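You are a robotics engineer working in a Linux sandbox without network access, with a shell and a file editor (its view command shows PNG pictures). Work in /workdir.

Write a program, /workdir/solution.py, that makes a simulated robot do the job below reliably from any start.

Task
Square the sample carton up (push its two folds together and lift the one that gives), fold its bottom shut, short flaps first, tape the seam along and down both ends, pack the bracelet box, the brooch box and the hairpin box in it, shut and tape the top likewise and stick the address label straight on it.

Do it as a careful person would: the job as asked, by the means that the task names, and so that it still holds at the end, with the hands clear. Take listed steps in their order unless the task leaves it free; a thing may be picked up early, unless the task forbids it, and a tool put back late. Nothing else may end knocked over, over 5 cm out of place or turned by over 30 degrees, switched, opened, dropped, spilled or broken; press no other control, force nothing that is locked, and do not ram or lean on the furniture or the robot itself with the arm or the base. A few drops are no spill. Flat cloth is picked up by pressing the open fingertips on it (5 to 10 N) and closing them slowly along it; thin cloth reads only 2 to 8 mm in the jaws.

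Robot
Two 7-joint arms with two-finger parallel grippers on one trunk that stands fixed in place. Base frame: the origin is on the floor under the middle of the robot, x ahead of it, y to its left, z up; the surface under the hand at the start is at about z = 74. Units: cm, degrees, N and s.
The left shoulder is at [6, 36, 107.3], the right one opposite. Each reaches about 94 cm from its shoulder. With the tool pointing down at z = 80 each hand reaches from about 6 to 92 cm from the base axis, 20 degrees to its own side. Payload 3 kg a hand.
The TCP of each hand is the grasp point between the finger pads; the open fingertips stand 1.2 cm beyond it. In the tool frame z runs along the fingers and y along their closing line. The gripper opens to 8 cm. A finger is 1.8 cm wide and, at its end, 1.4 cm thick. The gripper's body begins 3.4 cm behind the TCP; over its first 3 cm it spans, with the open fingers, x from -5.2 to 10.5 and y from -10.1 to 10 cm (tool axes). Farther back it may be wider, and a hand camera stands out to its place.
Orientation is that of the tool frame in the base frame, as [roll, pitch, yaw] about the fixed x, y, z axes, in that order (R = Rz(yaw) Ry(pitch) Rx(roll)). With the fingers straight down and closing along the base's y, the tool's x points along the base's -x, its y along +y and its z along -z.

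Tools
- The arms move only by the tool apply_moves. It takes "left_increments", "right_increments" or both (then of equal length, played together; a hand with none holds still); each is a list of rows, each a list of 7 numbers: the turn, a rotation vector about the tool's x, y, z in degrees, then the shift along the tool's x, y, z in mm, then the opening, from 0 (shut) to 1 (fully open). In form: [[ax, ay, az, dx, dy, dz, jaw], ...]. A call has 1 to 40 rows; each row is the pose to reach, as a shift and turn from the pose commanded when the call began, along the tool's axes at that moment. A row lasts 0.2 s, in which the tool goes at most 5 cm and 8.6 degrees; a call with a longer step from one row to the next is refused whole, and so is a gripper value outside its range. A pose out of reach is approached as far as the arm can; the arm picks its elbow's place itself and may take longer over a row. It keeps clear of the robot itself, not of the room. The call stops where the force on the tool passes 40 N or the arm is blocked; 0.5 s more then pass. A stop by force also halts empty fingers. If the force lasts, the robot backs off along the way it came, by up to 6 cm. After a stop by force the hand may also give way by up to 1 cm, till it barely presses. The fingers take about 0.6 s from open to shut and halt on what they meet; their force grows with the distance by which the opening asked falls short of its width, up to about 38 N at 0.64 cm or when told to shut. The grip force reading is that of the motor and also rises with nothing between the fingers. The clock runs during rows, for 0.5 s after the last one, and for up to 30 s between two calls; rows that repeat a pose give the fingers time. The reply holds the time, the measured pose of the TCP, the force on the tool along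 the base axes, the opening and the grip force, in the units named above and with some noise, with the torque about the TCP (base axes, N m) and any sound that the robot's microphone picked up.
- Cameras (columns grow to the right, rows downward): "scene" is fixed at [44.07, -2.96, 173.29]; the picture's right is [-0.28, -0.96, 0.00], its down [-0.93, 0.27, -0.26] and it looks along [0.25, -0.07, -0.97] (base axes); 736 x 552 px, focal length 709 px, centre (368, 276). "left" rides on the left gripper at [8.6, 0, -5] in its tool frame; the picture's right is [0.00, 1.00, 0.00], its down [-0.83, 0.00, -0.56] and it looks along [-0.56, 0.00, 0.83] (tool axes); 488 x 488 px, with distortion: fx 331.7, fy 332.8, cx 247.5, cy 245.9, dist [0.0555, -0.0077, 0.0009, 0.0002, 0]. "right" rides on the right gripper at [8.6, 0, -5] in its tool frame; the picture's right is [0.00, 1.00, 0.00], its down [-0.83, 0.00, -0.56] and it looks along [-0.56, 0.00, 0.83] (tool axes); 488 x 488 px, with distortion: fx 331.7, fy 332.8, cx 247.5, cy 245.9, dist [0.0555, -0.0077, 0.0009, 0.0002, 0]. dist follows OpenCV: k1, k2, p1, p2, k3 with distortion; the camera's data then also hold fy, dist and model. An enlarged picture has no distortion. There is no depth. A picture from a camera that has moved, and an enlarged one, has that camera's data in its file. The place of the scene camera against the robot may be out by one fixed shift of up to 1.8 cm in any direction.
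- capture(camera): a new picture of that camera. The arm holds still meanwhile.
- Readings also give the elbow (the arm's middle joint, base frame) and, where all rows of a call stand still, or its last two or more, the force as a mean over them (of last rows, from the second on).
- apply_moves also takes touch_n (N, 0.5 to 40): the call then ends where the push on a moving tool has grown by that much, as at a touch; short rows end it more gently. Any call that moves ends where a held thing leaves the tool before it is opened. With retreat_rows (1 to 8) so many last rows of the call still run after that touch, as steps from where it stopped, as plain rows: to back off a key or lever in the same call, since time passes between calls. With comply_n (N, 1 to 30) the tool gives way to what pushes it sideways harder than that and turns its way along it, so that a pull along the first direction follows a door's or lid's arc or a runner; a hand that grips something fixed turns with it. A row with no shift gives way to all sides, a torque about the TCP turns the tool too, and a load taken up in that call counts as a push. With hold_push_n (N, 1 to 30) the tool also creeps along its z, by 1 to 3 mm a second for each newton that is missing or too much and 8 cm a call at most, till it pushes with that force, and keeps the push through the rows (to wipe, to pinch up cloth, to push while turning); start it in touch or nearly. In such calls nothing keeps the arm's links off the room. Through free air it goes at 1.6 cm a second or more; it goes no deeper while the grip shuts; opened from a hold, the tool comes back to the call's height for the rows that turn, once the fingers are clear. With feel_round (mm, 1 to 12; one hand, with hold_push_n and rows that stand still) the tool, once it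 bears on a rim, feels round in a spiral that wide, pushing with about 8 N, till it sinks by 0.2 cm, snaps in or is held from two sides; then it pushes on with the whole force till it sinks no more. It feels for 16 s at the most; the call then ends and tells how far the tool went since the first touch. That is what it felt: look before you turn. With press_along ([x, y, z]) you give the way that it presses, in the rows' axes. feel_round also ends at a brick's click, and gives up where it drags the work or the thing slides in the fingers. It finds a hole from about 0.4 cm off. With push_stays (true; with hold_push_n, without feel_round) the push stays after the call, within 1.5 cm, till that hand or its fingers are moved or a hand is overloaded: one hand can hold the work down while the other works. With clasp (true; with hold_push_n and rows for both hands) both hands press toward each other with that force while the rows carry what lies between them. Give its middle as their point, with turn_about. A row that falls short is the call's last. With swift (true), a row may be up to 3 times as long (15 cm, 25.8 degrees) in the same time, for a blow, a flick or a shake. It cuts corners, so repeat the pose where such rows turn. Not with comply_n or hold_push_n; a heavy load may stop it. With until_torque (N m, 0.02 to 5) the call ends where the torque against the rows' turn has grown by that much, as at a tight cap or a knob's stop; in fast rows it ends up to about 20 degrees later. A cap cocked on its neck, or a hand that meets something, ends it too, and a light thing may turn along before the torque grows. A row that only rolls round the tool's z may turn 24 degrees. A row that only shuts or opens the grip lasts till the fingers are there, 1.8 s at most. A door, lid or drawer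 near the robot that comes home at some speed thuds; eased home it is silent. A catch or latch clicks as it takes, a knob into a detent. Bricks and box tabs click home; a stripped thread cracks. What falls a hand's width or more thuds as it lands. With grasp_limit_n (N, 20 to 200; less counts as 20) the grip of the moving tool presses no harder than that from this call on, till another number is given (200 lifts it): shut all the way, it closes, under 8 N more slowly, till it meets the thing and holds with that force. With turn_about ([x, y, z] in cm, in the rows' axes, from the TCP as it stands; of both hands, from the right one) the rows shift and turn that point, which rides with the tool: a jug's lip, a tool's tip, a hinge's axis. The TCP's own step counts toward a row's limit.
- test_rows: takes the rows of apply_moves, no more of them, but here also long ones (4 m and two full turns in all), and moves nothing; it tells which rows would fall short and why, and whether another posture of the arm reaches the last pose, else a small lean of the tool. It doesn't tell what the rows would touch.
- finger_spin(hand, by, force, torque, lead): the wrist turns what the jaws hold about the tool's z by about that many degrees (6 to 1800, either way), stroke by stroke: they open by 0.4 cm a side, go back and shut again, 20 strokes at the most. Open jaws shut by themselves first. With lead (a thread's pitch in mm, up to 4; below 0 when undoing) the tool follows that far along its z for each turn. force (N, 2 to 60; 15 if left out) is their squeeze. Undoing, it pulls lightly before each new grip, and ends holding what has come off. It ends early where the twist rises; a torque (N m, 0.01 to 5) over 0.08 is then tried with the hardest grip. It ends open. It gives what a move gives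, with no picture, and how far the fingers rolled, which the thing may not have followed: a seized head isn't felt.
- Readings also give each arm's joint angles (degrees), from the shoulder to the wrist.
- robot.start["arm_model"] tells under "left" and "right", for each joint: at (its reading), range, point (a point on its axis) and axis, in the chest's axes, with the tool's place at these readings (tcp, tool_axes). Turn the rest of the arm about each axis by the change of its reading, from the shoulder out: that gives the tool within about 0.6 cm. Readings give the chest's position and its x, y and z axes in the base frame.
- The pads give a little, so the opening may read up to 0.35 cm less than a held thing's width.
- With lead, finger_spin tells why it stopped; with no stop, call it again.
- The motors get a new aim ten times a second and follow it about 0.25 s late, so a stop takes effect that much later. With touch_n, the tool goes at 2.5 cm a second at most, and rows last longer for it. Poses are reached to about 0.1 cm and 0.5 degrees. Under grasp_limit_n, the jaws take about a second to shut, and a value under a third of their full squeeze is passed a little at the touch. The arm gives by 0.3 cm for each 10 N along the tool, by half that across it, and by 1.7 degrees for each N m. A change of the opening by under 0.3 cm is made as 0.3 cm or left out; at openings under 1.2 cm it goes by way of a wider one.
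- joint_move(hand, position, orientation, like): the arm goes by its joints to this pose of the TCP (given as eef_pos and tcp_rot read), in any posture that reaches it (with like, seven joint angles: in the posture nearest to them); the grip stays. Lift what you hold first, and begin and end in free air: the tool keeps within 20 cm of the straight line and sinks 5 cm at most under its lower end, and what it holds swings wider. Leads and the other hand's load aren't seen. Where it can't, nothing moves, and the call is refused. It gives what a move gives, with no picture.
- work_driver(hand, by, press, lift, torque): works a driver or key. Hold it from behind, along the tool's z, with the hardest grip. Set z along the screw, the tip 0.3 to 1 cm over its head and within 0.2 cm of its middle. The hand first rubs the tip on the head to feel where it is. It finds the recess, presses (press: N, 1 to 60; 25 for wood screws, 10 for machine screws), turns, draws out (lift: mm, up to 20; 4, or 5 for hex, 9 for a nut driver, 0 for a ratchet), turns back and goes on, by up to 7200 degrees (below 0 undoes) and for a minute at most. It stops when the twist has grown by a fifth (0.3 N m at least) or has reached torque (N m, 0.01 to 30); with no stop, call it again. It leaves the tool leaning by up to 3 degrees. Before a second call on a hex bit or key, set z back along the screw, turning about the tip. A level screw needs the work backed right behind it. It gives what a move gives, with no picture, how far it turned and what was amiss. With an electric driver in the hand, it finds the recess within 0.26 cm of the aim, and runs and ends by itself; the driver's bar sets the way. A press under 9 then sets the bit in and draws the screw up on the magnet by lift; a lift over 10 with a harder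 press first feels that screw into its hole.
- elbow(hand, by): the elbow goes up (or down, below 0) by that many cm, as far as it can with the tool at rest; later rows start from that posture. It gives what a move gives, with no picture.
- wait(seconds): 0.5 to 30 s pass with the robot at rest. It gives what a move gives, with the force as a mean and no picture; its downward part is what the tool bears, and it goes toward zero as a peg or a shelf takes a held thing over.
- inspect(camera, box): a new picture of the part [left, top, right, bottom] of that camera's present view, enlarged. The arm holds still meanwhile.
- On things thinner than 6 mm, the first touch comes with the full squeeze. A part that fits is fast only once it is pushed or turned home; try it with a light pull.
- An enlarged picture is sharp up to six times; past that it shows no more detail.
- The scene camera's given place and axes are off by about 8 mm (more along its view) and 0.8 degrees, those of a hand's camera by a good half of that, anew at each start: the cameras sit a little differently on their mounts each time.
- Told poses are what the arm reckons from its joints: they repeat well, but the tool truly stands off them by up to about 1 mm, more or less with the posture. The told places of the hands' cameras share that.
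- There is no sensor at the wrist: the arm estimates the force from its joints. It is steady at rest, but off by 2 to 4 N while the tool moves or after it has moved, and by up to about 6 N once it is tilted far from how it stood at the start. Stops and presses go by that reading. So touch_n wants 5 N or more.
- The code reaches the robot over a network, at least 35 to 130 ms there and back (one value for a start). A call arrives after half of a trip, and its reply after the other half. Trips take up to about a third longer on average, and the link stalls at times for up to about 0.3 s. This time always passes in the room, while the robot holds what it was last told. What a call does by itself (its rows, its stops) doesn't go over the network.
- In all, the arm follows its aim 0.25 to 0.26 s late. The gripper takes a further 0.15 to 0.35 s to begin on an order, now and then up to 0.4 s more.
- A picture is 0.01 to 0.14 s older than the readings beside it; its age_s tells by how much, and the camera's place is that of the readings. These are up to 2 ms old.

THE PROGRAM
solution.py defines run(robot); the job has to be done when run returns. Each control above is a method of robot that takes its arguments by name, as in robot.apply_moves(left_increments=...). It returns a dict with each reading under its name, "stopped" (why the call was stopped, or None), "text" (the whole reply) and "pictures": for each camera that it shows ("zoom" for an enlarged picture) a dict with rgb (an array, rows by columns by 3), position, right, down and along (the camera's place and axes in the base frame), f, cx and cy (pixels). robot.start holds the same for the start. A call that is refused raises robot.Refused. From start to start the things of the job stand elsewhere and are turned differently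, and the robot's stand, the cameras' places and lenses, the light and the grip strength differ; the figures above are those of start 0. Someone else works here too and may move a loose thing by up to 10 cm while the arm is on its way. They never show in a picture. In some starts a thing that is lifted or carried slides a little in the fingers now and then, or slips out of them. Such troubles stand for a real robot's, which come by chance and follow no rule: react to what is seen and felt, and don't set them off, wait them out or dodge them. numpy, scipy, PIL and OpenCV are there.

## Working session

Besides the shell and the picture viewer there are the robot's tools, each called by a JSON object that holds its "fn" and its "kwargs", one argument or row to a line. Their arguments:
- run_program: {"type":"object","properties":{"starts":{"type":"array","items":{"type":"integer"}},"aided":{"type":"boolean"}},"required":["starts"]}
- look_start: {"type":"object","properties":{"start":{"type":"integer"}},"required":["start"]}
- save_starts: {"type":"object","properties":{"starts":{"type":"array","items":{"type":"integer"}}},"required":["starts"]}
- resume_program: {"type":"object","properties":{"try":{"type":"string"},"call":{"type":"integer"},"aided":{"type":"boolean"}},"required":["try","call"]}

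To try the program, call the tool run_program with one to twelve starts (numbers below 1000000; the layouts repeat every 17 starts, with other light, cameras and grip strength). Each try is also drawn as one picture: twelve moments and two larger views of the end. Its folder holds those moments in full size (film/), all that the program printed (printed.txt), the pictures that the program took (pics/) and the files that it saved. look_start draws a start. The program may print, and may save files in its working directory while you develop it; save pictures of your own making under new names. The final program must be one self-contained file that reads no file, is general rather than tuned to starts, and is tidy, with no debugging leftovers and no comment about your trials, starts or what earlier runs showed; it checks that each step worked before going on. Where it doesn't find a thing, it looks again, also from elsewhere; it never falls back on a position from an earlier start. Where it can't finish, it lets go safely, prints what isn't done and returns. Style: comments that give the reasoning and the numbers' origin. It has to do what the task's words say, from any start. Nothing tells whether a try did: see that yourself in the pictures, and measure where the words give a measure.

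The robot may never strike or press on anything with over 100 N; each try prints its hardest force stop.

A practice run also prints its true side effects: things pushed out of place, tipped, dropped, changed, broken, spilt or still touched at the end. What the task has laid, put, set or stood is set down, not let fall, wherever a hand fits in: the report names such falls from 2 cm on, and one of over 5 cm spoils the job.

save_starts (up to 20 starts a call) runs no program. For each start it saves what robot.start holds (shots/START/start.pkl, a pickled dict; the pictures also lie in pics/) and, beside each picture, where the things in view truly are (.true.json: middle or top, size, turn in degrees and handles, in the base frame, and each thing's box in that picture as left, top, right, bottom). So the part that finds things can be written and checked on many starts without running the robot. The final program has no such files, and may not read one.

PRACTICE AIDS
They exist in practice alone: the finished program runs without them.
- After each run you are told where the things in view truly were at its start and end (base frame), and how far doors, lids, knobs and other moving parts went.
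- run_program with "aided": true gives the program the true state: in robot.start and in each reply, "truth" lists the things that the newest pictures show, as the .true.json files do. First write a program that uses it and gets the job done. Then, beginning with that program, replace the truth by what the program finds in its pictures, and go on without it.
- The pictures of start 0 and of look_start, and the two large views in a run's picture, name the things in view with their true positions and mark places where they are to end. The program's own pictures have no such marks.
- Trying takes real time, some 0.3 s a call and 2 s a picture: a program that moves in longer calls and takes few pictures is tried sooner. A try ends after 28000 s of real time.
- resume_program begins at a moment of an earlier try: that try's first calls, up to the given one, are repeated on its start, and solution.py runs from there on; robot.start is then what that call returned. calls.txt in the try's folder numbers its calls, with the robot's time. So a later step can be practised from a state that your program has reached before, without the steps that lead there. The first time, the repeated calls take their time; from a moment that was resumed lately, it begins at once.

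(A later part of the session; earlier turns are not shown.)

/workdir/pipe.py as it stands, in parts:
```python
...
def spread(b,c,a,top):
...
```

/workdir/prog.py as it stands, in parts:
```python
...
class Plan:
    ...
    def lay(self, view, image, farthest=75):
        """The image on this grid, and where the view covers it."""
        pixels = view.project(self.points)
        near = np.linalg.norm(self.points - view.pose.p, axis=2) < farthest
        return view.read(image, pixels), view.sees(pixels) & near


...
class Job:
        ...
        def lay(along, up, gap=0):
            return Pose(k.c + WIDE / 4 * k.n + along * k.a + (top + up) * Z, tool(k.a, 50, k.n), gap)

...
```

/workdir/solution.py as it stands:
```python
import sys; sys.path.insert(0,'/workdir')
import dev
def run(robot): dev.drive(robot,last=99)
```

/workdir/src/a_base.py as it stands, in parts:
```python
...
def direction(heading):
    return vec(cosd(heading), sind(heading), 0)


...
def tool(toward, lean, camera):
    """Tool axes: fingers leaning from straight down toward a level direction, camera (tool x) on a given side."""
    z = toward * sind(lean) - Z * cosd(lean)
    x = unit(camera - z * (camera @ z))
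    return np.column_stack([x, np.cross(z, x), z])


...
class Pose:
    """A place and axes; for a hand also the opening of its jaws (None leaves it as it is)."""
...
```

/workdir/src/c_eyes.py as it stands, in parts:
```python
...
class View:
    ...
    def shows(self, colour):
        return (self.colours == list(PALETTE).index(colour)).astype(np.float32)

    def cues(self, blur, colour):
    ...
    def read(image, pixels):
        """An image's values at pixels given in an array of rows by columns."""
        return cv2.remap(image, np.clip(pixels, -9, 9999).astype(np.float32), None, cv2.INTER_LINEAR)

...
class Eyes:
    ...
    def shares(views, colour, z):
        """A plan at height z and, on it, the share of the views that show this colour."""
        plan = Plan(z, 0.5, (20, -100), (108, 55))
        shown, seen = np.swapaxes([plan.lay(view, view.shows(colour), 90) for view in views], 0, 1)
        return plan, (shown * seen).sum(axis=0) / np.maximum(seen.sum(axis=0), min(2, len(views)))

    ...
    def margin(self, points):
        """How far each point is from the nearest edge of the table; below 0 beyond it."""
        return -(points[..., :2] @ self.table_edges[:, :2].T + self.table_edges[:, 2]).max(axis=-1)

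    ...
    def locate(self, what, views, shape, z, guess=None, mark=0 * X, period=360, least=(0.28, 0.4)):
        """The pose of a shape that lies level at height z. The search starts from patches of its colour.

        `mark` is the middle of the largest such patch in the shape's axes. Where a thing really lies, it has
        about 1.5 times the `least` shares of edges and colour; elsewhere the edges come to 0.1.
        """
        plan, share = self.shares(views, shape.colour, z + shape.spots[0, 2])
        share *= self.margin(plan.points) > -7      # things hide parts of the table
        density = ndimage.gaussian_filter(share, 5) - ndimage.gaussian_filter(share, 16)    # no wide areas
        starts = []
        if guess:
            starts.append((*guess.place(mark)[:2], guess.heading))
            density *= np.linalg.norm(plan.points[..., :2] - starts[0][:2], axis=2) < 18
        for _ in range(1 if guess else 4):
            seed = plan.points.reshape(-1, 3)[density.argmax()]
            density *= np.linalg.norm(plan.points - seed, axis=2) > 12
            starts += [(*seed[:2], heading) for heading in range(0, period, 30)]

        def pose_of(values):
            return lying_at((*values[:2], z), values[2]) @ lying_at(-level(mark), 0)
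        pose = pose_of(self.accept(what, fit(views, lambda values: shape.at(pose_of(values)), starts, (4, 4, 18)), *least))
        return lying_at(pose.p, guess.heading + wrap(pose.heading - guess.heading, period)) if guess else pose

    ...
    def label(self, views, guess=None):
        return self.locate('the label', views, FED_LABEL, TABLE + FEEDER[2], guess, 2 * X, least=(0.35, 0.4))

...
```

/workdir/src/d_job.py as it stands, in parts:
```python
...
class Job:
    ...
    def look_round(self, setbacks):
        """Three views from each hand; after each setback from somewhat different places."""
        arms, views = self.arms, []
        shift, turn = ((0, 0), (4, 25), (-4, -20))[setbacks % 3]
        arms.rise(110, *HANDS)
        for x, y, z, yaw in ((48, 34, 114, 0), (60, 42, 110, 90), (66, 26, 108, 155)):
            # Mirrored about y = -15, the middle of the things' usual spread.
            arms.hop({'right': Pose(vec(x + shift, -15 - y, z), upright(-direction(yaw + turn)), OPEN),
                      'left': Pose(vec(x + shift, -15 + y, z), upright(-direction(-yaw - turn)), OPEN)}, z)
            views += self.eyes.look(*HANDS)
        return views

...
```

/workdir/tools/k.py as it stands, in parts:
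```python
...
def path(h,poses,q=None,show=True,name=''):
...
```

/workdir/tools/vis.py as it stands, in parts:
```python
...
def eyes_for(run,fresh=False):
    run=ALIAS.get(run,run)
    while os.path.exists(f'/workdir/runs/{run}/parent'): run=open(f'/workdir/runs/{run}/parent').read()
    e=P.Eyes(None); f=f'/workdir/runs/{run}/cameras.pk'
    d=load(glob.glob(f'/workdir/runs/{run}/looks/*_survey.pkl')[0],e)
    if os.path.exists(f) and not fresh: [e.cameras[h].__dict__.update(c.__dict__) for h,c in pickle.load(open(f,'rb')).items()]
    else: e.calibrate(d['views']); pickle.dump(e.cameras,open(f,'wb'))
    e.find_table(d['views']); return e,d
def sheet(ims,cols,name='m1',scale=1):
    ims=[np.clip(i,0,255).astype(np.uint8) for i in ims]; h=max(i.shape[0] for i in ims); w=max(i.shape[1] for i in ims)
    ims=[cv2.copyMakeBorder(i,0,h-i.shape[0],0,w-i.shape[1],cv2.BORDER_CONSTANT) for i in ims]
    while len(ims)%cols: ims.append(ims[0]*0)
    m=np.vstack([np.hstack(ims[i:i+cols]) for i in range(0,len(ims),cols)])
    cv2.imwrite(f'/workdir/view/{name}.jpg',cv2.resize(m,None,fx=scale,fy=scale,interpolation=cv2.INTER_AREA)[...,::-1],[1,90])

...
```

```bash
class Eyes2(P.Eyes):
    def calibrate(self,views):
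        dump('survey',views); pickle.dump(D.truth,open('looks/survey_truth.pk','wb')); super().calibrate(views); pickle.dump(self.cameras,open('cameras.pk','wb'))
    @guarded
    def gun(self,views,guess=None):
        dump('gun' if guess else 'stock',views,guess=guess,true=T(true_gun)); r=super().gun(views,guess); tell(f'gun {fmt(r.p[:2])} {r.heading:.0f}',r,true_gun,'blue tape gun'); return r
    @guarded
    def label(self,views,guess=None):
        if guess: dump('label',views,guess=guess,true=T(true_label))
        r=super().label(views,guess); tell(f'label {fmt(r.p[:2])} {r.heading:.0f}',r,true_label,'address label'); return r
    @guarded
    def box(self,name,views,guess=None,*a):
        if guess: dump('box',views,guess=guess,true=T(lambda:true_box(name)),name=name)
        r=super().box(name,views,guess,*a); tell(f'{name} {fmt(r.p[:2])} {r.heading:.0f}',r,lambda:true_box(name),name+' box',180); return r
    @guarded
    def lying_carton(self,views,skew):
        r=super().lying_carton(views,skew); tell('carton '+show(r),lying_at(r.c,r.heading),lambda:true_carton(r),'sample carton'); return r
    @guarded
    def carton(self,views,guess,loose=()):
        t=T(lambda:true_carton(guess)); dump('carton',views,guess=guess,true=t,loose=loose); r=super().carton(views,guess,loose)
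        tell('carton '+show(r),lying_at(r.c,r.heading),lambda:true_carton(r),'sample carton',more='true '+' '.join(f"{(t.skew if n=='skew' else t.flaps[n]):.0f}" for n in loose) if t and loose else ''); return r
    def held_gun(self,views):
        t=T(lambda:true_held(views[-1].tool)); dump('heldgun',views,true=t); r=super().held_gun(views); sl=lambda g: math.degrees(math.asin(g.R[0,2]))
        if t: e=t.place(r.inverse().place(ROLLER))-ROLLER
        log('!!' if t and (abs(e[0])>.3 or abs(e[2])>.7) else '  ','heldgun',fmt(r.p,2),round(sl(r),1),*(['true',fmt(t.p,2),round(sl(t),1),'roller err',fmt(e)] if t else [])); return r
    @guarded
    def stuck_label(self,views,guess):
        dump('stuck',views,guess=guess); r=super().stuck_label(views,guess); q=guess.inverse()@r
        tell(f'stuck {fmt(q.p[:2])} {q.heading:.1f}',r,true_label,'address label',180); return r
class Halt(Exception): pass
class Job2(P.Job):
    count=0; until=None; most=99
    def do(self,step):
        pickle.dump(dict(n=D.n,truth=D.truth,seen=D.seen,aim=self.arms.aim,job={k:v for k,v in self.__dict__.items() if k not in('arms','eyes','troubles','until','most')},eyes={k:v for k,v in self.eyes.__dict__.items() if k!='arms'}),open(f'state{self.count}.pk','wb'))
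        D.step=step.__name__
        if self.until and D.step==self.until[0]:
            self.until[1]-=1
            if self.until[1]<=0: raise Halt()
        log(f'STEP {self.count} {D.step} call {D.n}'); self.count+=1
        step()
    def take_stock(self,setbacks):
        if D.resumed: D.resumed=False; return
        D.step='stock'; super().take_stock(setbacks)
    def let_go(self):
        e=sys.exc_info()[1]; tb=[f for f in traceback.extract_tb(e.__traceback__) if f.filename.endswith('prog.py')]
        log(f'!! SETBACK #{D.n}',str(e)[:140],' '.join(f'{f.name}:{f.lineno}' for f in tb[1:3]))
        self.most-=1
        if self.most<0: raise Halt()
        super().let_go()
    def check_packed(self,name,views):
        dump('packed',views,name=name,carton=self.carton); k=self.carton
        if name+' box' in D.truth:
            t=D.truth[name+' box']; d=vec(*t['centre'])-k.c
            log('   packed',name,round(d@k.a,1),round(d@k.n,1),t['centre'][2],round(wrap(t['yaw']+90-k.heading,180)),t['tilt'])
        super().check_packed(name,views)
def drive(robot,state=None,first=0,until=None,most=3,patch=None):
    D.live=True; D.n=0; D.truth={}; D.seen={}; D.resumed=bool(state); D.last=None
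    job=Job2(robot); job.eyes=Eyes2(job.arms); job.most=most
    if until: n,_,c=until.partition(':'); job.until=[n,int(c or 1)]
    if state:
        s=pickle.load(open(f'/workdir/runs/{state}/state{first}.pk','rb')); D.n=s['n']; D.truth=s['truth']; D.seen=s['seen']
        job.__dict__.update(s['job']); job.eyes.__dict__.update(s['eyes']); job.arms.aim=s['aim']; pickle.dump(job.eyes.cameras,open('cameras.pk','wb')); open('parent','w').write(state)
    note(robot.start)
    if patch: patch(job)
    try:
        job.work(); job.arms.park(*HANDS); log('DONE',D.n,job.left_undone())
    except Halt: log('HALT',D.n)
    except Exception as e: log('!! CRASH',repr(e)[:200],''.join(traceback.format_tb(e.__traceback__)[-3:]))
EOF
cat > tools/full.sh <<'EOF'
#!/bin/bash
# full.sh [until[:n]] [most setbacks]
printf "import sys; sys.path.insert(0,'/workdir')\nimport dev\ndef run(robot): dev.drive(robot,until='$1',most=${2:-3})\n" > /workdir/solution.py
cd /workdir; python3 -c "import dev"
EOF
cat > tools/res.sh <<'EOF'
#!/bin/bash
# res.sh run step [until] [most]: write a resuming solution.py and tell the call
r=$(basename $(ls -d /workdir/runs/$1 | tail -1))
printf "import sys; sys.path.insert(0,'/workdir')\nimport dev\ndef run(robot): dev.drive(robot,state='$r',first=$2,until='$3',most=${4:-1})\n" > /workdir/solution.py
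echo $r $(python3 -c "
import sys,pickle; sys.path.insert(0,'/workdir'); import dev
print(pickle.load(open('/workdir/runs/$r/state$2.pk','rb'))['n'])")
EOF
cat > tools/bad.sh <<'EOF'
#!/bin/bash
# bad.sh run_glob: only the troubles
for r in $(ls -d /workdir/runs/$1* | sort -V); do echo "== $(basename $r) $(grep -c ^STEP $r/log.txt) steps; $(grep ^STEP $r/log.txt | tail -1); $(tail -1 $r/log.txt | cut -c1-80)"; grep -E "^!!|passed its limit" $r/log.txt | cut -c1-${2:-170} | head -${3:-12}; done
EOF
chmod +x tools/*.sh
python3 - <<'EOF'
import re
p='/workdir/tools/vis.py'
s=open(p).read()
s=s.replace("run=ALIAS.get(run,run);","run=ALIAS.get(run,run)\n    while os.path.exists(f'/workdir/runs/{run}/parent'): run=open(f'/workdir/runs/{run}/parent').read()\n   ")
open(p,'w').write(s)
for f in ('t_survey','t_looks'):
    p=f'/workdir/tools/{f}.py'; s=open(p).read().replace('e.last.','dev.D.last.').replace('e.flat_carton(vs)','e.lying_carton(vs,2)').replace('e.held_gun(vs[0])','e.held_gun(vs)'); open(p,'w').write(s)
EOF
python3 tools/t_survey.py | cut -c1-250
```

```text
067_start4 table[5.0 14.9 25.9 12.1] | carton [0.0 -0.1] 0.3 e0.39 c0.30 | gun [-0.1 0.1] 1.3 e0.68 c0.97 | label [-0.2 -0.1] 0.3 e0.65 c0.82 | brace [0.0 -0.1] 0.5 e0.57 c0.84 | brooc [0.0 0.0] -0.2 e0.53 c0.81 | hairp [0.1 -0.0] 0.3 e0.54 c0.73 8.6
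074_start0 table[4.8 14.8 23.0 16.0] | carton [0.1 0.0] 0.5 e0.35 c0.31 | gun [-0.2 0.2] -0.3 e0.67 c0.97 | label [-0.1 0.1] 0.1 e0.71 c0.94 | brace [0.0 0.1] 0.2 e0.53 c0.79 | brooc [0.0 0.0] 0.2 e0.55 c0.84 | hairp [-0.1 0.1] 0.7 e0.53 c0.73 8.4
074_start3 table[0.3 8.5 8.5 8.5] | carton [-0.1 -0.4] 0.2 e0.34 c0.35 | gun [0.2 -0.2] 1.2 e0.69 c0.79 | label the label is not to be seen | brace [-0.3 0.0] -0.8 e0.58 c0.63 | brooc [0.3 0.1] 0.1 e0.58 c0.83 | hairp [0.1 -0.1] -0.1 e0.55 c0.73 8.0
074_start7 table[-4.5 5.5 13.3 13.1] | carton [-0.1 -0.3] 0.0 e0.35 c0.40 | gun [0.2 -0.1] 0.8 e0.70 c0.90 | label the label is not to be seen | brace [-0.0 0.1] 0.1 e0.63 c0.80 | brooc [0.1 0.1] -0.9 e0.60 c0.91 | hairp [-0.1 0.1] -0.4 e0.55 c0.76 8
074_start8 table[10.6 8.1 8.3 8.4] | carton [0.0 -0.2] -0.7 e0.38 c0.34 | gun [-0.2 0.2] -0.8 e0.75 c0.76 | label [0.0 0.0] 0.2 e0.65 c0.85 | brace [-0.2 -0.0] 0.7 e0.48 c0.69 | brooc [0.1 -0.1] -0.2 e0.54 c0.86 | hairp [-0.2 -0.0] -0.3 e0.53 c0.72 8
074_start9 table[0.5 10.5 23.0 16.1] | carton [-0.1 0.2] 0.7 e0.38 c0.34 | gun [0.1 -0.1] -0.3 e0.66 c0.89 | label the label is not to be seen | brace [-0.0 -0.1] -0.3 e0.68 c0.84 | brooc [-0.1 -0.0] -0.7 e0.60 c0.86 | hairp [0.0 0.1] -0.4 e0.55 c0.7
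074_start13 table[0.5 10.5 13.0 9.4] | carton ?[70.7 -31.3 0.0] e0.36 c0.38 | gun [0.5 -0.1] 0.3 e0.65 c0.65 | label [0.2 -0.3] -0.3 e0.59 c0.85 | brace [0.2 -0.0] -0.2 e0.65 c0.78 | brooc [-0.1 -0.1] -0.2 e0.60 c0.91 | hairp [-0.1 0.2] -0.3 e0.53 c0
```

```bash
cd /workdir
cat > exp.py <<'EOF'
import sys; sys.path.insert(0,'/workdir/tools')
from vis import *
ims=[]
for run in ('074_start3','074_start7','074_start9'):
    e,d=eyes_for(run); vs=d['views']
    plan,share=e.shares(vs,'grey',81.5); share*=e.margin(plan.points)>-7
    col=np.array([plan.lay(v,v.rgb,90)[0]*plan.lay(v,v.rgb,90)[1][...,None] for v in vs]).sum(0)/np.maximum(1,sum(plan.lay(v,v.rgb,90)[1] for v in vs))[...,None]
    ims+= [col[::-1,::-1],np.dstack([share*255]*3)[::-1,::-1]]
sheet(ims,2,scale=1.6)
EOF
python3 exp.py
```

```text
(no output)
```

View /workdir/view/m1.jpg

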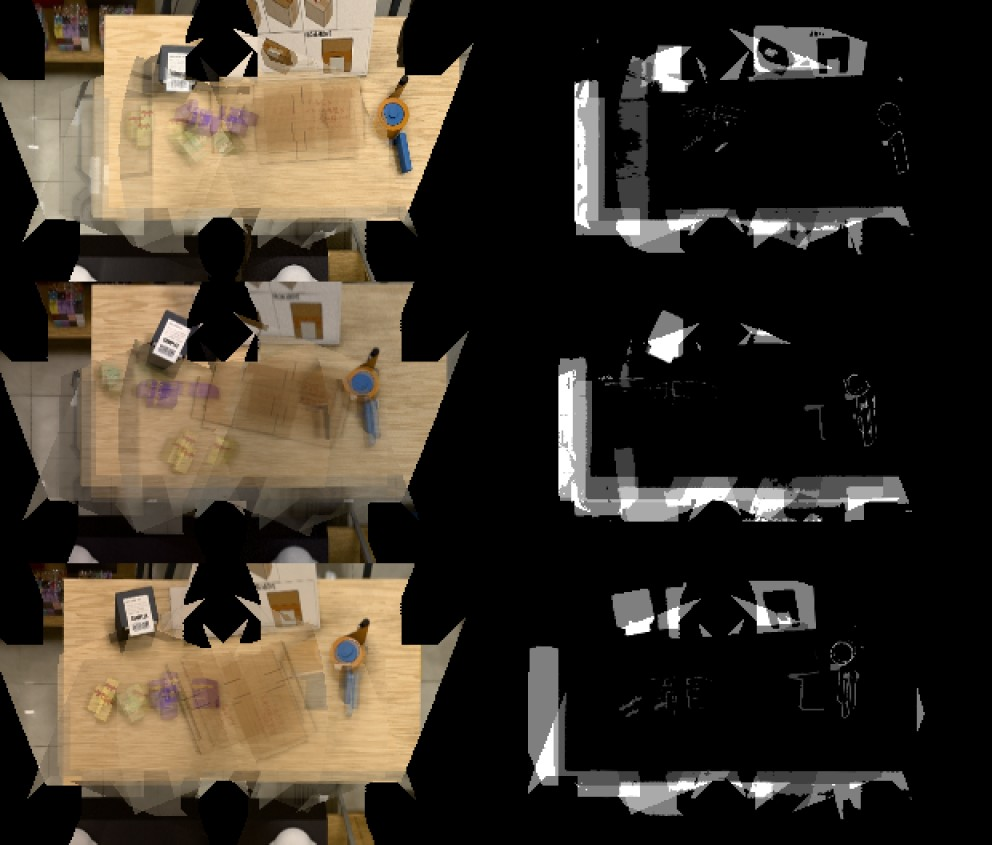

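```bash
cd /workdir && cat > tools/ed.py <<'EOF'
"""tiny edit helper: with Ed('d_job') as f: f.sub(a,b)"""
class Ed:
    def __init__(s,n): s.p=n if '/' in n else f'/workdir/src/{n}.py'; s.s=open(s.p).read()
    def __enter__(s): return s
    def __exit__(s,t,*a):
        if t is None: open(s.p,'w').write(s.s)
    def sub(s,a,b):
        assert s.s.count(a)==1,(s.s.count(a),a); s.s=s.s.replace(a,b)
    def span(s,a,b,new):
        assert s.s.count(a)==1,(s.s.count(a),a); i=s.s.index(a); j=s.s.index(b,i) if b else len(s.s); s.s=s.s[:i]+new+s.s[j:]
EOF
PYTHONPATH=tools python3 - <<'EOF'
from ed import Ed
with Ed('c_eyes') as f:
    f.sub('''        return (self.colours == list(PALETTE).index(colour)).astype(np.float32)
''','''        shown = self.colours == list(PALETTE).index(colour)
        if colour == 'white':       # the grey floor has the same tint, but is darker than the table
            shown &= self.shades[..., 0] > np.median(self.shades[..., 0])
        return shown.astype(np.float32)
''')
    f.sub('''        share *= self.margin(plan.points) > -7      # things hide parts of the table
''','')
    f.sub('''        starts = []
        if guess:''','''        density *= self.margin(plan.points) > -6        # things hide parts of the table
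        starts = []
        if guess:''')
    f.sub("guess, 2 * X, least=(0.35, 0.4))","guess, least=(0.35, 0.3))")
with Ed('b_things') as f: f.s=f.s.replace("'grey'","'white'")
with Ed('d_job') as f:
    f.span("        for x, y, z, yaw in ((48","            views += self",'''        for x, y, z, yaw, lean in ((50, 32, 114, 0, 16), (60, 42, 110, 90, 0), (66, 26, 108, 155, 0)):
            # Mirrored about y = -15, the middle of the things' usual spread.
            arms.hop({hand: Pose(vec(x + shift, -15 + side * y, z), tool(X, lean, -direction(-side * (yaw + turn))), OPEN)
                      for hand, side in (('right', -1), ('left', 1))}, z)
''')
EOF
python3 tools/t_survey.py | cut -d'|' -f4; tools/full.sh '' 2
```

```text
 label [-0.1 -0.1] 0.3 e0.65 c0.71 
 label [-0.1 0.1] 0.1 e0.71 c0.83 
 label the label is not to be seen 
 label [0.1 -0.2] -0.8 e0.68 c0.74 
 label [0.0 0.1] 0.3 e0.65 c0.79 
 label [0.3 -0.2] -0.5 e0.67 c0.61 
 label [0.2 -0.3] -0.2 e0.59 c0.78 
```

{"fn": "run_program", "kwargs": {
  "starts": [17,24],
  "aided": true
}}

```text
start 17: the program ran to its end; ended at 507 s after 215 calls; force stops 2, the hardest at 46 N; side effects: sample carton back bottom is still touched; sample carton front bottom is still touched; sample gun is still touched; picture: runs/075_start17/film.png
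truly, at the start (base frame, cm): sample carton middle [64.8, -18.4, 74.2], turned -82.0 degrees; bracelet box middle [69.3, 1.3, 75.6], turned -71.0 degrees; sample carton inside top [60.6, -19.0, 81.8], turned -82.0 degrees; brooch box middle [57.4, 5.7, 75.8], turned -169.0 degrees; hairpin box middle [51.8, 20.1, 75.5], turned 26.0 degrees; address label middle [73.2, 19.3, 81.5], turned -100.0 degrees; sample carton back bottom flap middle [58.3, -34.5, 75.1], turned to 0.0 degrees (shut 90.0, open 0.0); sample carton front bottom flap middle [56.2, -19.6, 74.2], turned to 0.0 degrees (shut 90.0, open 0.0); sample carton left bottom flap middle [56.1, -16.1, 74.8], turned to 0.0 degrees (shut 90.0, open 0.0); label feeder middle [75.7, 18.8, 77.7], turned -100.0 degrees; sample carton back wall middle [66.8, -33.3, 75.1], turned to 178.0 degrees (shut 90.0, open 0.0); sample carton left wall middle [64.3, -14.9, 74.8], turned to 2.0 degrees (shut 90.0, open 0.0); sample carton back top flap middle [75.4, -32.1, 75.1], turned to 0.0 degrees (shut 90.0, open 0.0); sample carton front top flap middle [73.3, -17.2, 74.2], turned to 0.0 degrees (shut 90.0, open 0.0); sample carton left top flap middle [72.4, -13.8, 74.8], turned to 0.0 degrees (shut 90.0, open 0.0); blue tape gun middle [66.7, -51.7, 76.9], turned -23.0 degrees
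truly, at the end (base frame, cm): sample carton middle [47.6, -16.3, 86.4], turned -57.0 degrees; bracelet box middle [40.1, 26.1, 75.6], turned -45.0 degrees; sample carton inside top [54.0, -12.1, 90.6], turned -57.0 degrees; brooch box middle [60.1, 30.0, 75.8], turned -90.0 degrees; hairpin box middle [51.8, 20.1, 75.5], turned 26.0 degrees; address label middle [73.2, 19.3, 81.5], turned -100.0 degrees; sample carton left bottom flap middle [50.0, -6.3, 90.3], turned to 97.7 degrees (shut 90.0, open 0.0); sample carton left wall middle [48.1, -3.0, 86.4], turned to 87.4 degrees (shut 90.0, open 0.0); sample carton front bottom flap middle [50.8, -14.2, 91.3], turned to 88.7 degrees (shut 90.0, open 0.0); sample carton back bottom flap middle [57.6, -10.6, 91.3], turned to 88.5 degrees (shut 90.0, open 0.0); blue tape gun middle [67.1, -51.8, 76.9], turned -23.0 degrees; sample carton back wall middle [60.8, -8.5, 86.4], turned to 92.6 degrees (shut 90.0, open 0.0); sample carton left top flap middle [48.1, -2.9, 78.2], turned to -1.0 degrees (shut 90.0, open 0.0); sample carton right bottom flap middle [58.3, -18.5, 90.3], turned to 98.2 degrees (shut 90.0, open 0.0); sample carton back top flap middle [60.8, -8.5, 77.8], turned to 0.7 degrees (shut 90.0, open 0.0); sample carton right wall middle [60.3, -21.8, 86.4], turned to 87.4 degrees (shut 90.0, open 0.0)
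truly, parts that move: sample carton back bottom flap turns from 90 (shut) to 0 (open) degrees: 0 at the start, -6.6 to 90.5 on the way, 88.5 at the end; sample carton front bottom flap turns from 90 (shut) to 0 (open) degrees: 0 at the start, -0.3 to 90.5 on the way, 88.7 at the end; sample carton left bottom flap turns from 90 (shut) to 0 (open) degrees: 0 at the start, 0 to 149.9 on the way, 97.7 at the end; sample carton back wall turns from 90 (shut) to 0 (open) degrees: 178 at the start, 72.9 to 178 on the way, 92.6 at the end; sample carton left wall turns from 90 (shut) to 0 (open) degrees: 2 at the start, 2 to 107.1 on the way, 87.4 at the end; sample carton back top flap turns from 90 (shut) to 0 (open) degrees: 0 at the start, -0.2 to 1.5 on the way, 0.7 at the end; sample carton front top flap turns from 90 (shut) to 0 (open) degrees: 0 at the start, 0 to 2 on the way, 1.5 at the end; sample carton left top flap turns from 90 (shut) to 0 (open) degrees: 0 at the start, -1 to 0 on the way, -1 at the end
Setback: stopped in row 5 (right hand): the force on the tool passed its limit at 40 N (the readings are from after the stop); the commanded pose is now the measured one
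Setback: the tape gun is not to be seen
Setback: stopped in row 5 (right hand): the force on the tool passed its limit at 46 N (the readings are from after the stop); the commanded pose is now the measured one

start 24: the program ran to its end; ended at 980 s after 422 calls; force stops 0; side effects: none; picture: runs/075_start24/film.png
truly, at the start (base frame, cm): sample carton middle [76.2, -26.4, 74.2], turned -102.0 degrees; bracelet box middle [76.1, 2.2, 75.6], turned -4.0 degrees; sample carton inside top [72.1, -25.5, 81.8], turned -102.0 degrees; brooch box middle [81.3, 18.9, 75.8], turned 95.0 degrees; hairpin box middle [53.8, -6.1, 75.5], turned -114.0 degrees; address label middle [89.1, 1.3, 81.5], turned -115.0 degrees; sample carton back bottom flap middle [64.5, -39.2, 75.1], turned to 0.0 degrees (shut 90.0, open 0.0); sample carton front bottom flap middle [67.7, -24.6, 74.2], turned to 0.0 degrees (shut 90.0, open 0.0); sample carton left bottom flap middle [68.9, -21.2, 74.8], turned to 0.0 degrees (shut 90.0, open 0.0); sample carton right bottom flap middle [64.1, -42.7, 74.4], turned to -0.0 degrees (shut 90.0, open 0.0); sample carton back wall middle [72.9, -41.1, 75.1], turned to 178.0 degrees (shut 90.0, open 0.0); sample carton left wall middle [76.9, -23.0, 74.8], turned to 2.0 degrees (shut 90.0, open 0.0)
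truly, at the end (base frame, cm): sample carton middle [62.1, -10.4, 79.0], turned -58.0 degrees; address label middle [89.1, 1.3, 81.5], turned -115.0 degrees; label feeder middle [91.5, 0.2, 77.7], turned -115.0 degrees; sample carton front top flap middle [58.8, -12.4, 83.8], turned to 90.4 degrees (shut 90.0, open 0.0); sample carton right top flap middle [59.5, -21.0, 83.1], turned to 94.2 degrees (shut 90.0, open 0.0); sample carton back top flap middle [52.6, -17.0, 83.8], turned to 90.4 degrees (shut 90.0, open 0.0); sample carton left top flap middle [52.0, -8.3, 83.1], turned to 94.6 degrees (shut 90.0, open 0.0); sample carton back wall middle [49.4, -19.0, 79.0], turned to 92.6 degrees (shut 90.0, open 0.0); sample carton right wall middle [61.6, -24.2, 79.0], turned to 87.4 degrees (shut 90.0, open 0.0); sample carton left wall middle [49.8, -5.2, 79.0], turned to 87.4 degrees (shut 90.0, open 0.0); sample carton back bottom flap middle [52.6, -17.0, 74.2], turned to 90.0 degrees (shut 90.0, open 0.0)
truly, parts that move: sample carton back bottom flap turns from 90 (shut) to 0 (open) degrees: 0 at the start, -6.8 to 90.6 on the way, 90 at the end; sample carton front bottom flap turns from 90 (shut) to 0 (open) degrees: 0 at the start, -0.7 to 90.4 on the way, 90 at the end; sample carton left bottom flap turns from 90 (shut) to 0 (open) degrees: 0 at the start, 0 to 145.4 on the way, 89.7 at the end; sample carton right bottom flap turns from 90 (shut) to 0 (open) degrees: -0 at the start, -0 to 162.3 on the way, 89.9 at the end; sample carton back wall turns from 90 (shut) to 0 (open) degrees: 178 at the start, 72.4 to 178 on the way, 92.6 at the end; sample carton left wall turns from 90 (shut) to 0 (open) degrees: 2 at the start, 2 to 107.6 on the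 way, 87.4 at the end; sample carton back top flap turns from 90 (shut) to 0 (open) degrees: 0 at the start, -145.4 to 90.4 on the way, 90.4 at the end; sample carton right wall turns from 90 (shut) to 0 (open) degrees: 2 at the start, 2 to 107.6 on the way, 87.4 at the end
Setback: the left hand fell short of its pose
Setback: the left hand fell short of its pose
Setback: the left hand fell short of its pose
```

```bash
cd /workdir && tools/bad.sh 075; grep -v "^#[0-9]" runs/075_start24/log.txt | cut -c1-120 | head -80
```

```text
== 075_start17 8 steps; STEP 7 tape_seam call 192; HALT 215
!! carton lyi [65.3 -26.3] h-81.6 sk2  err[0.4 -0.6] 0.4 e0.35 c0.22 
!! carton bot [55.6 -12.7] h-56.2 sk87 l112 r114 n90 f90 err[0.2 0.9] 0.8 e0.38 c0.00 
!! gun [58.0 -48.4] -23 err[-0.0 1.4] 0.1 e0.51 c1.00 
#155 a R[61.3 -49.7 80.1] F[-1 0 1] w4.8 in row 5 (right hand): the force on the tool passed its limit at 40 N (the readings are from after the
!! SETBACK #155 stopped in row 5 (right hand): the force on the tool passed its limit at 40 N (the readings are from after the stop); the commanded pose is  tape_seam:139
!! unseen the tape gun is not to be seen e0.39 c0.84 #176
!! SETBACK #176 the tape gun is not to be seen take_stock:852 gun:749
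!! unseen the carton is not to be seen e0.06 c0.11 #192
!! unseen the carton is not to be seen e0.04 c0.22 #192
!! carton bot [55.0 -12.0] h-56.3 sk88 l97 r177 n90 f90 err[0.3 0.9] 0.7 e0.38 c0.00 
!! gun [58.0 -48.6] -23 err[0.0 1.1] 0.1 e0.52 c1.00 
!! gun [58.1 -48.4] -23 err[-0.0 1.4] 0.2 e0.53 c1.00 
== 075_start24 17 steps; STEP 16 stick_label call 418; HALT 421
!! SETBACK #381 the left hand fell short of its pose stick_label:1476 hop:281
!! SETBACK #401 the left hand fell short of its pose stick_label:1476 hop:281
!! SETBACK #421 the left hand fell short of its pose stick_label:1476 hop:281
   gun [64.4 -62.3] 5 err[-0.0 -0.0] 0.2 e0.70 c0.85 
   label [89.2 1.2] -25 err[0.1 -0.1] -0.5 e0.66 c0.67 
   carton lyi [74.3 -33.7] h-102.4 sk2  err[0.0 -0.3] -0.4 e0.36 c0.35 
   bracelet [76.1 2.1] 86 err[-0.1 -0.0] 0.3 e0.69 c0.83 
   brooch [81.2 18.8] 4 err[0.1 0.1] -0.6 e0.61 c0.89 
   hairpin [53.8 -6.1] 156 err[0.0 0.0] -0.2 e0.50 c0.69 
STEP 0 clear_workplace call 14
#  moved bracelet box [76.1 2.2 75.6] y-4 (#19) -> [72.8 8.3 75.6] y-4 t0
   bracelet [72.7 8.3] 86 err[-0.1 -0.0] 0.2 e0.81 c0.83 
#  moved bracelet box [72.8 8.4 75.6] y-4 (#29) -> [72.7 8.4 80.5] y-4 t0
#  moved bracelet box [72.7 8.4 80.5] y-4 (#30) -> [72.7 8.4 96.0] y-4 t0
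#  moved bracelet box [72.7 8.4 96.0] y-4 (#31) -> [66.2 24.0 96.1] y-90 t0
#  moved bracelet box [66.2 24.0 96.1] y-90 (#32) -> [66.2 23.9 78.6] y-90 t0
#  moved bracelet box [66.2 23.9 78.6] y-90 (#33) -> [66.1 24.0 75.6] y-90 t0
   bracelet [66.1 24.0] -0 err[0.0 -0.0] -0.0 e0.73 c0.85 
   hairpin [53.8 -6.1] 156 err[0.0 0.1] 0.1 e0.71 c0.80 
#  moved hairpin box [53.8 -6.1 75.5] y-114 (#46) -> [53.8 -6.1 80.5] y-114 t0
#  moved hairpin box [53.8 -6.1 80.5] y-114 (#47) -> [53.8 -6.0 96.2] y-114 t0
#  moved hairpin box [53.8 -6.0 96.2] y-114 (#48) -> [48.0 22.0 96.2] y-90 t0
#  moved hairpin box [48.0 22.0 96.2] y-90 (#49) -> [48.0 22.0 78.5] y-90 t0
#  moved hairpin box [48.0 22.0 78.5] y-90 (#50) -> [48.0 22.0 75.5] y-90 t0
   hairpin [48.0 22.0] -180 err[0.0 -0.0] 0.0 e0.72 c0.80 
STEP 1 drag_flat call 56
   carton lyi [74.4 -33.7] h-102.6 sk2  err[0.0 -0.3] -0.6 e0.36 c0.33 stale 
   carton lyi [59.7 -27.1] h-96.5 sk2  err[-3.4 -16.0] 5.5 e0.36 c0.32 stale 
   carton lyi [57.5 -26.0] h-91.4 sk2  err[-4.0 -18.4] 10.6 e0.36 c0.34 stale 
STEP 2 open_tube call 75
#  moved sample carton [76.2 -26.4 74.2] y-102 (#53) -> [57.7 -18.5 74.2] y-91 t0
   carton lyi [57.9 -26.0] h-91.2 sk2  err[0.0 0.3] -0.2 e0.36 c0.38 
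   carton lyi [57.8 -25.7] h-91.2 sk22  err[0.0 0.2] -0.2 e0.35 c0.37 true 22
STEP 3 stand_tube call 95
#  moved sample carton [57.7 -18.7 74.2] y-91 (#99) -> [57.0 -19.1 76.8] y-90 t13
#  moved sample carton [57.0 -19.1 76.8] y-90 (#100) -> [56.9 -18.0 78.6] y-91 t22
#  moved sample carton [56.9 -18.0 78.6] y-91 (#101) -> [48.6 -3.3 89.8] y-60 t88
#  moved sample carton [48.6 -3.3 89.8] y-60 (#102) -> [48.8 -3.0 86.4] y-60 t90
   carton bot [55.2 -6.9] h-60.3 sk27 l0 r0 n0 f0 err[-0.1 0.0] -0.3 e0.39 c0.00 true 26
STEP 4 square_up call 111
#  moved sample carton [48.7 -3.0 86.4] y-60 (#117) -> [51.1 -22.5 86.4] y-60 t90
#  moved sample carton [51.1 -22.5 86.4] y-60 (#119) -> [48.2 -18.8 86.4] y-60 t90
   carton bot [55.2 -14.9] h-58.1 sk87 l49 r90 n0 f0 err[0.0 0.1] -0.1 e0.40 c0.00 true 68 90
STEP 5 crease_short_flaps call 136
   carton bot [55.4 -15.0] h-58.6 sk87 l113 r113 n0 f0 err[-0.0 -0.0] 0.4 e0.40 c0.00 true 113 114
STEP 6 tape_seam call 149
   carton bot [55.6 -14.9] h-57.5 sk87 l113 r113 n90 f90 err[0.2 0.1] -0.5 e0.51 c0.00 
   gun [64.3 -62.3] 5 err[-0.1 -0.0] 0.5 e0.75 c1.00 stale 
   gun [64.3 -62.3] 6 err[-0.1 -0.0] 0.5 e0.72 c1.00 
#  moved blue tape gun [73.5 -59.7 77.0] y5 (#173) -> [73.5 -59.7 88.9] y5 t2
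#  moved blue tape gun [73.5 -59.7 88.9] y5 (#174) -> [73.4 -59.7 108.9] y5 t2
   heldgun [3.47 0.00 0.05] 27.0 true [3.39 0.00 0.11] 27.8 roller err [-0.1 0.0 0.3]
#  moved blue tape gun [73.5 -59.8 108.8] y5 (#176) -> [69.0 -36.0 113.3] y13 t91
#  moved blue tape gun [69.0 -36.0 113.3] y13 (#177) -> [67.4 -33.4 109.3] y74 t90
   heldgun [3.47 0.00 0.05] 27.0 true [3.43 0.00 0.07] 27.7 roller err [-0.0 0.0 0.2]
#  moved blue tape gun [67.4 -33.4 109.3] y75 (#180) -> [65.6 -30.5 100.4] y-52 t91
#  moved blue tape gun [65.6 -30.5 100.4] y-52 (#181) -> [64.0 -27.9 100.5] y-55 t90
#  moved blue tape gun [64.0 -27.9 100.5] y-55 (#182) -> [63.6 -27.6 105.1] y-58 t90
#  moved blue tape gun [63.6 -27.6 105.1] y-58 (#183) -> [64.0 -28.1 107.0] y-165 t90
#  moved blue tape gun [64.0 -28.0 106.7] y85 (#185) -> [59.3 -20.8 106.6] y152 t90
#  moved blue tape gun [59.2 -20.8 106.6] y144 (#190) -> [46.7 -1.2 105.3] y-58 t89
#  moved blue tape gun [46.7 -1.2 105.3] y-58 (#191) -> [43.5 3.5 95.8] y-59 t90
#  moved blue tape gun [43.5 3.5 95.8] y-59 (#193) -> [46.5 -1.0 100.1] y-60 t89
#  moved blue tape gun [46.5 -1.0 100.1] y-60 (#194) -> [45.3 1.0 100.5] y-59 t89
#  moved blue tape gun [45.3 1.0 100.5] y-59 (#195) -> [44.4 2.5 108.8] y-60 t89
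#  moved blue tape gun [44.4 2.5 108.8] y-60 (#197) -> [58.2 -19.1 117.2] y-159 t89
   heldgun [3.47 0.00 0.05] 27.0 true [3.43 0.00 0.09] 26.1 roller err [-0.0 0.0 -0.3]
#  moved blue tape gun [58.2 -19.1 117.2] y-155 (#200) -> [73.6 -59.8 100.8] y5 t1
#  moved blue tape gun [73.6 -59.8 100.8] y5 (#201) -> [73.5 -59.8 78.8] y5 t1
#  moved blue tape gun [73.5 -59.8 78.8] y5 (#202) -> [73.6 -59.8 76.9] y5 t0
   gun [64.5 -62.3] 6 err[-0.0 -0.0] 0.6 e0.76 c1.00 
   carton bot [55.7 -14.8] h-57.4 sk87 l113 r113 n90 f90 err[0.0 0.1] -0.4 e0.34 c0.00 
STEP 7 turn_over call 212
#  moved sample carton [48.9 -19.3 86.4] y-55 (#216) -> [61.7 -10.8 79.0] y-60 t90
   carton upr [55.3 -14.8] h-60.1 sk93 l0 r0 n0 f0 err[-0.0 0.1] -0.1 e0.35 c0.00 
STEP 8 spread_long_flaps call 225
   carton upr [55.3 -14.9] h-60.4 sk93 l0 r0 n-74 f-71 err[-0.0 0.0] -0.4 e0.42 c0.00 true -76 -74
STEP 9 pack call 237
   carton upr [55.4 -15.0] h-60.4 sk93 l0 r0 n-74 f-71 err[0.1 0.0] -0.4 e0.43 c0.00 
   brooch [81.3 18.9] 5 err[0.0 -0.0] -0.4 e0.69 c0.84 
#  moved brooch box [81.3 18.8 75.8] y95 (#246) -> [81.2 18.9 80.8] y95 t0
#  moved brooch box [81.2 18.9 80.8] y95 (#247) -> [81.2 18.9 102.2] y95 t0
#  moved brooch box [81.2 18.9 102.2] y95 (#248) -> [53.4 -16.5 101.4] y-136 t20
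```

```bash
cd /workdir && grep -B7 -m1 "SETBACK" runs/075_start17/log.txt | cut -c1-150; grep -B6 -m1 "SETBACK" runs/075_start24/log.txt | cut -c1-150
```

```text
!! carton bot [55.6 -12.7] h-56.2 sk87 l112 r114 n90 f90 err[0.2 0.9] 0.8 e0.38 c0.00 
#150 j R[61.2 -51.2 104.0] F[-2 0 -2] w8.0 q[-113 18 97 135 -48 25 -138] 
#151 a R[61.2 -51.2 95.1] F[-1 0 0] w4.8 
   gun [57.9 -48.6] -23 err[0.0 1.1] -0.2 e0.53 c1.00 stale 
#153 a R[61.2 -50.0 88.0] F[-2 -1 -0] w4.8 
!! gun [58.0 -48.4] -23 err[-0.0 1.4] 0.1 e0.51 c1.00 
#155 a R[61.3 -49.7 80.1] F[-1 0 1] w4.8 in row 5 (right hand): the force on the tool passed its limit at 40 N (the readings are from after the
!! SETBACK #155 stopped in row 5 (right hand): the force on the tool passed its limit at 40 N (the readings are from after the stop); the commanded po
   carton upr [55.8 -14.7] h-58.5 sk93 l94 r94 n90 f90 err[-0.1 0.0] -0.5 e0.34 c0.00 
STEP 14 stick_label call 377
#378 a R[62.5 -25.8 108.0] F[1 -1 -3] w8.0 
#379 j R[45.0 -45.0 108.0] F[-1 -1 -0] w8.0 q[-13 -26 0 144 0 62 -13] 
#380 j L[80.5 5.0 103.9] F[-1 -1 -1] w8.0 q[22 49 -0 52 1 69 -3] 
#381 a L[82.3 4.2 103.1] F[-1 -0 -1] w8.0  left hand out of reach, approached as far as the arm can: row 2 (row 2: the arm is stretched; short by 1.3 
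!! SETBACK #381 the left hand fell short of its pose stick_label:1476 hop:281
```

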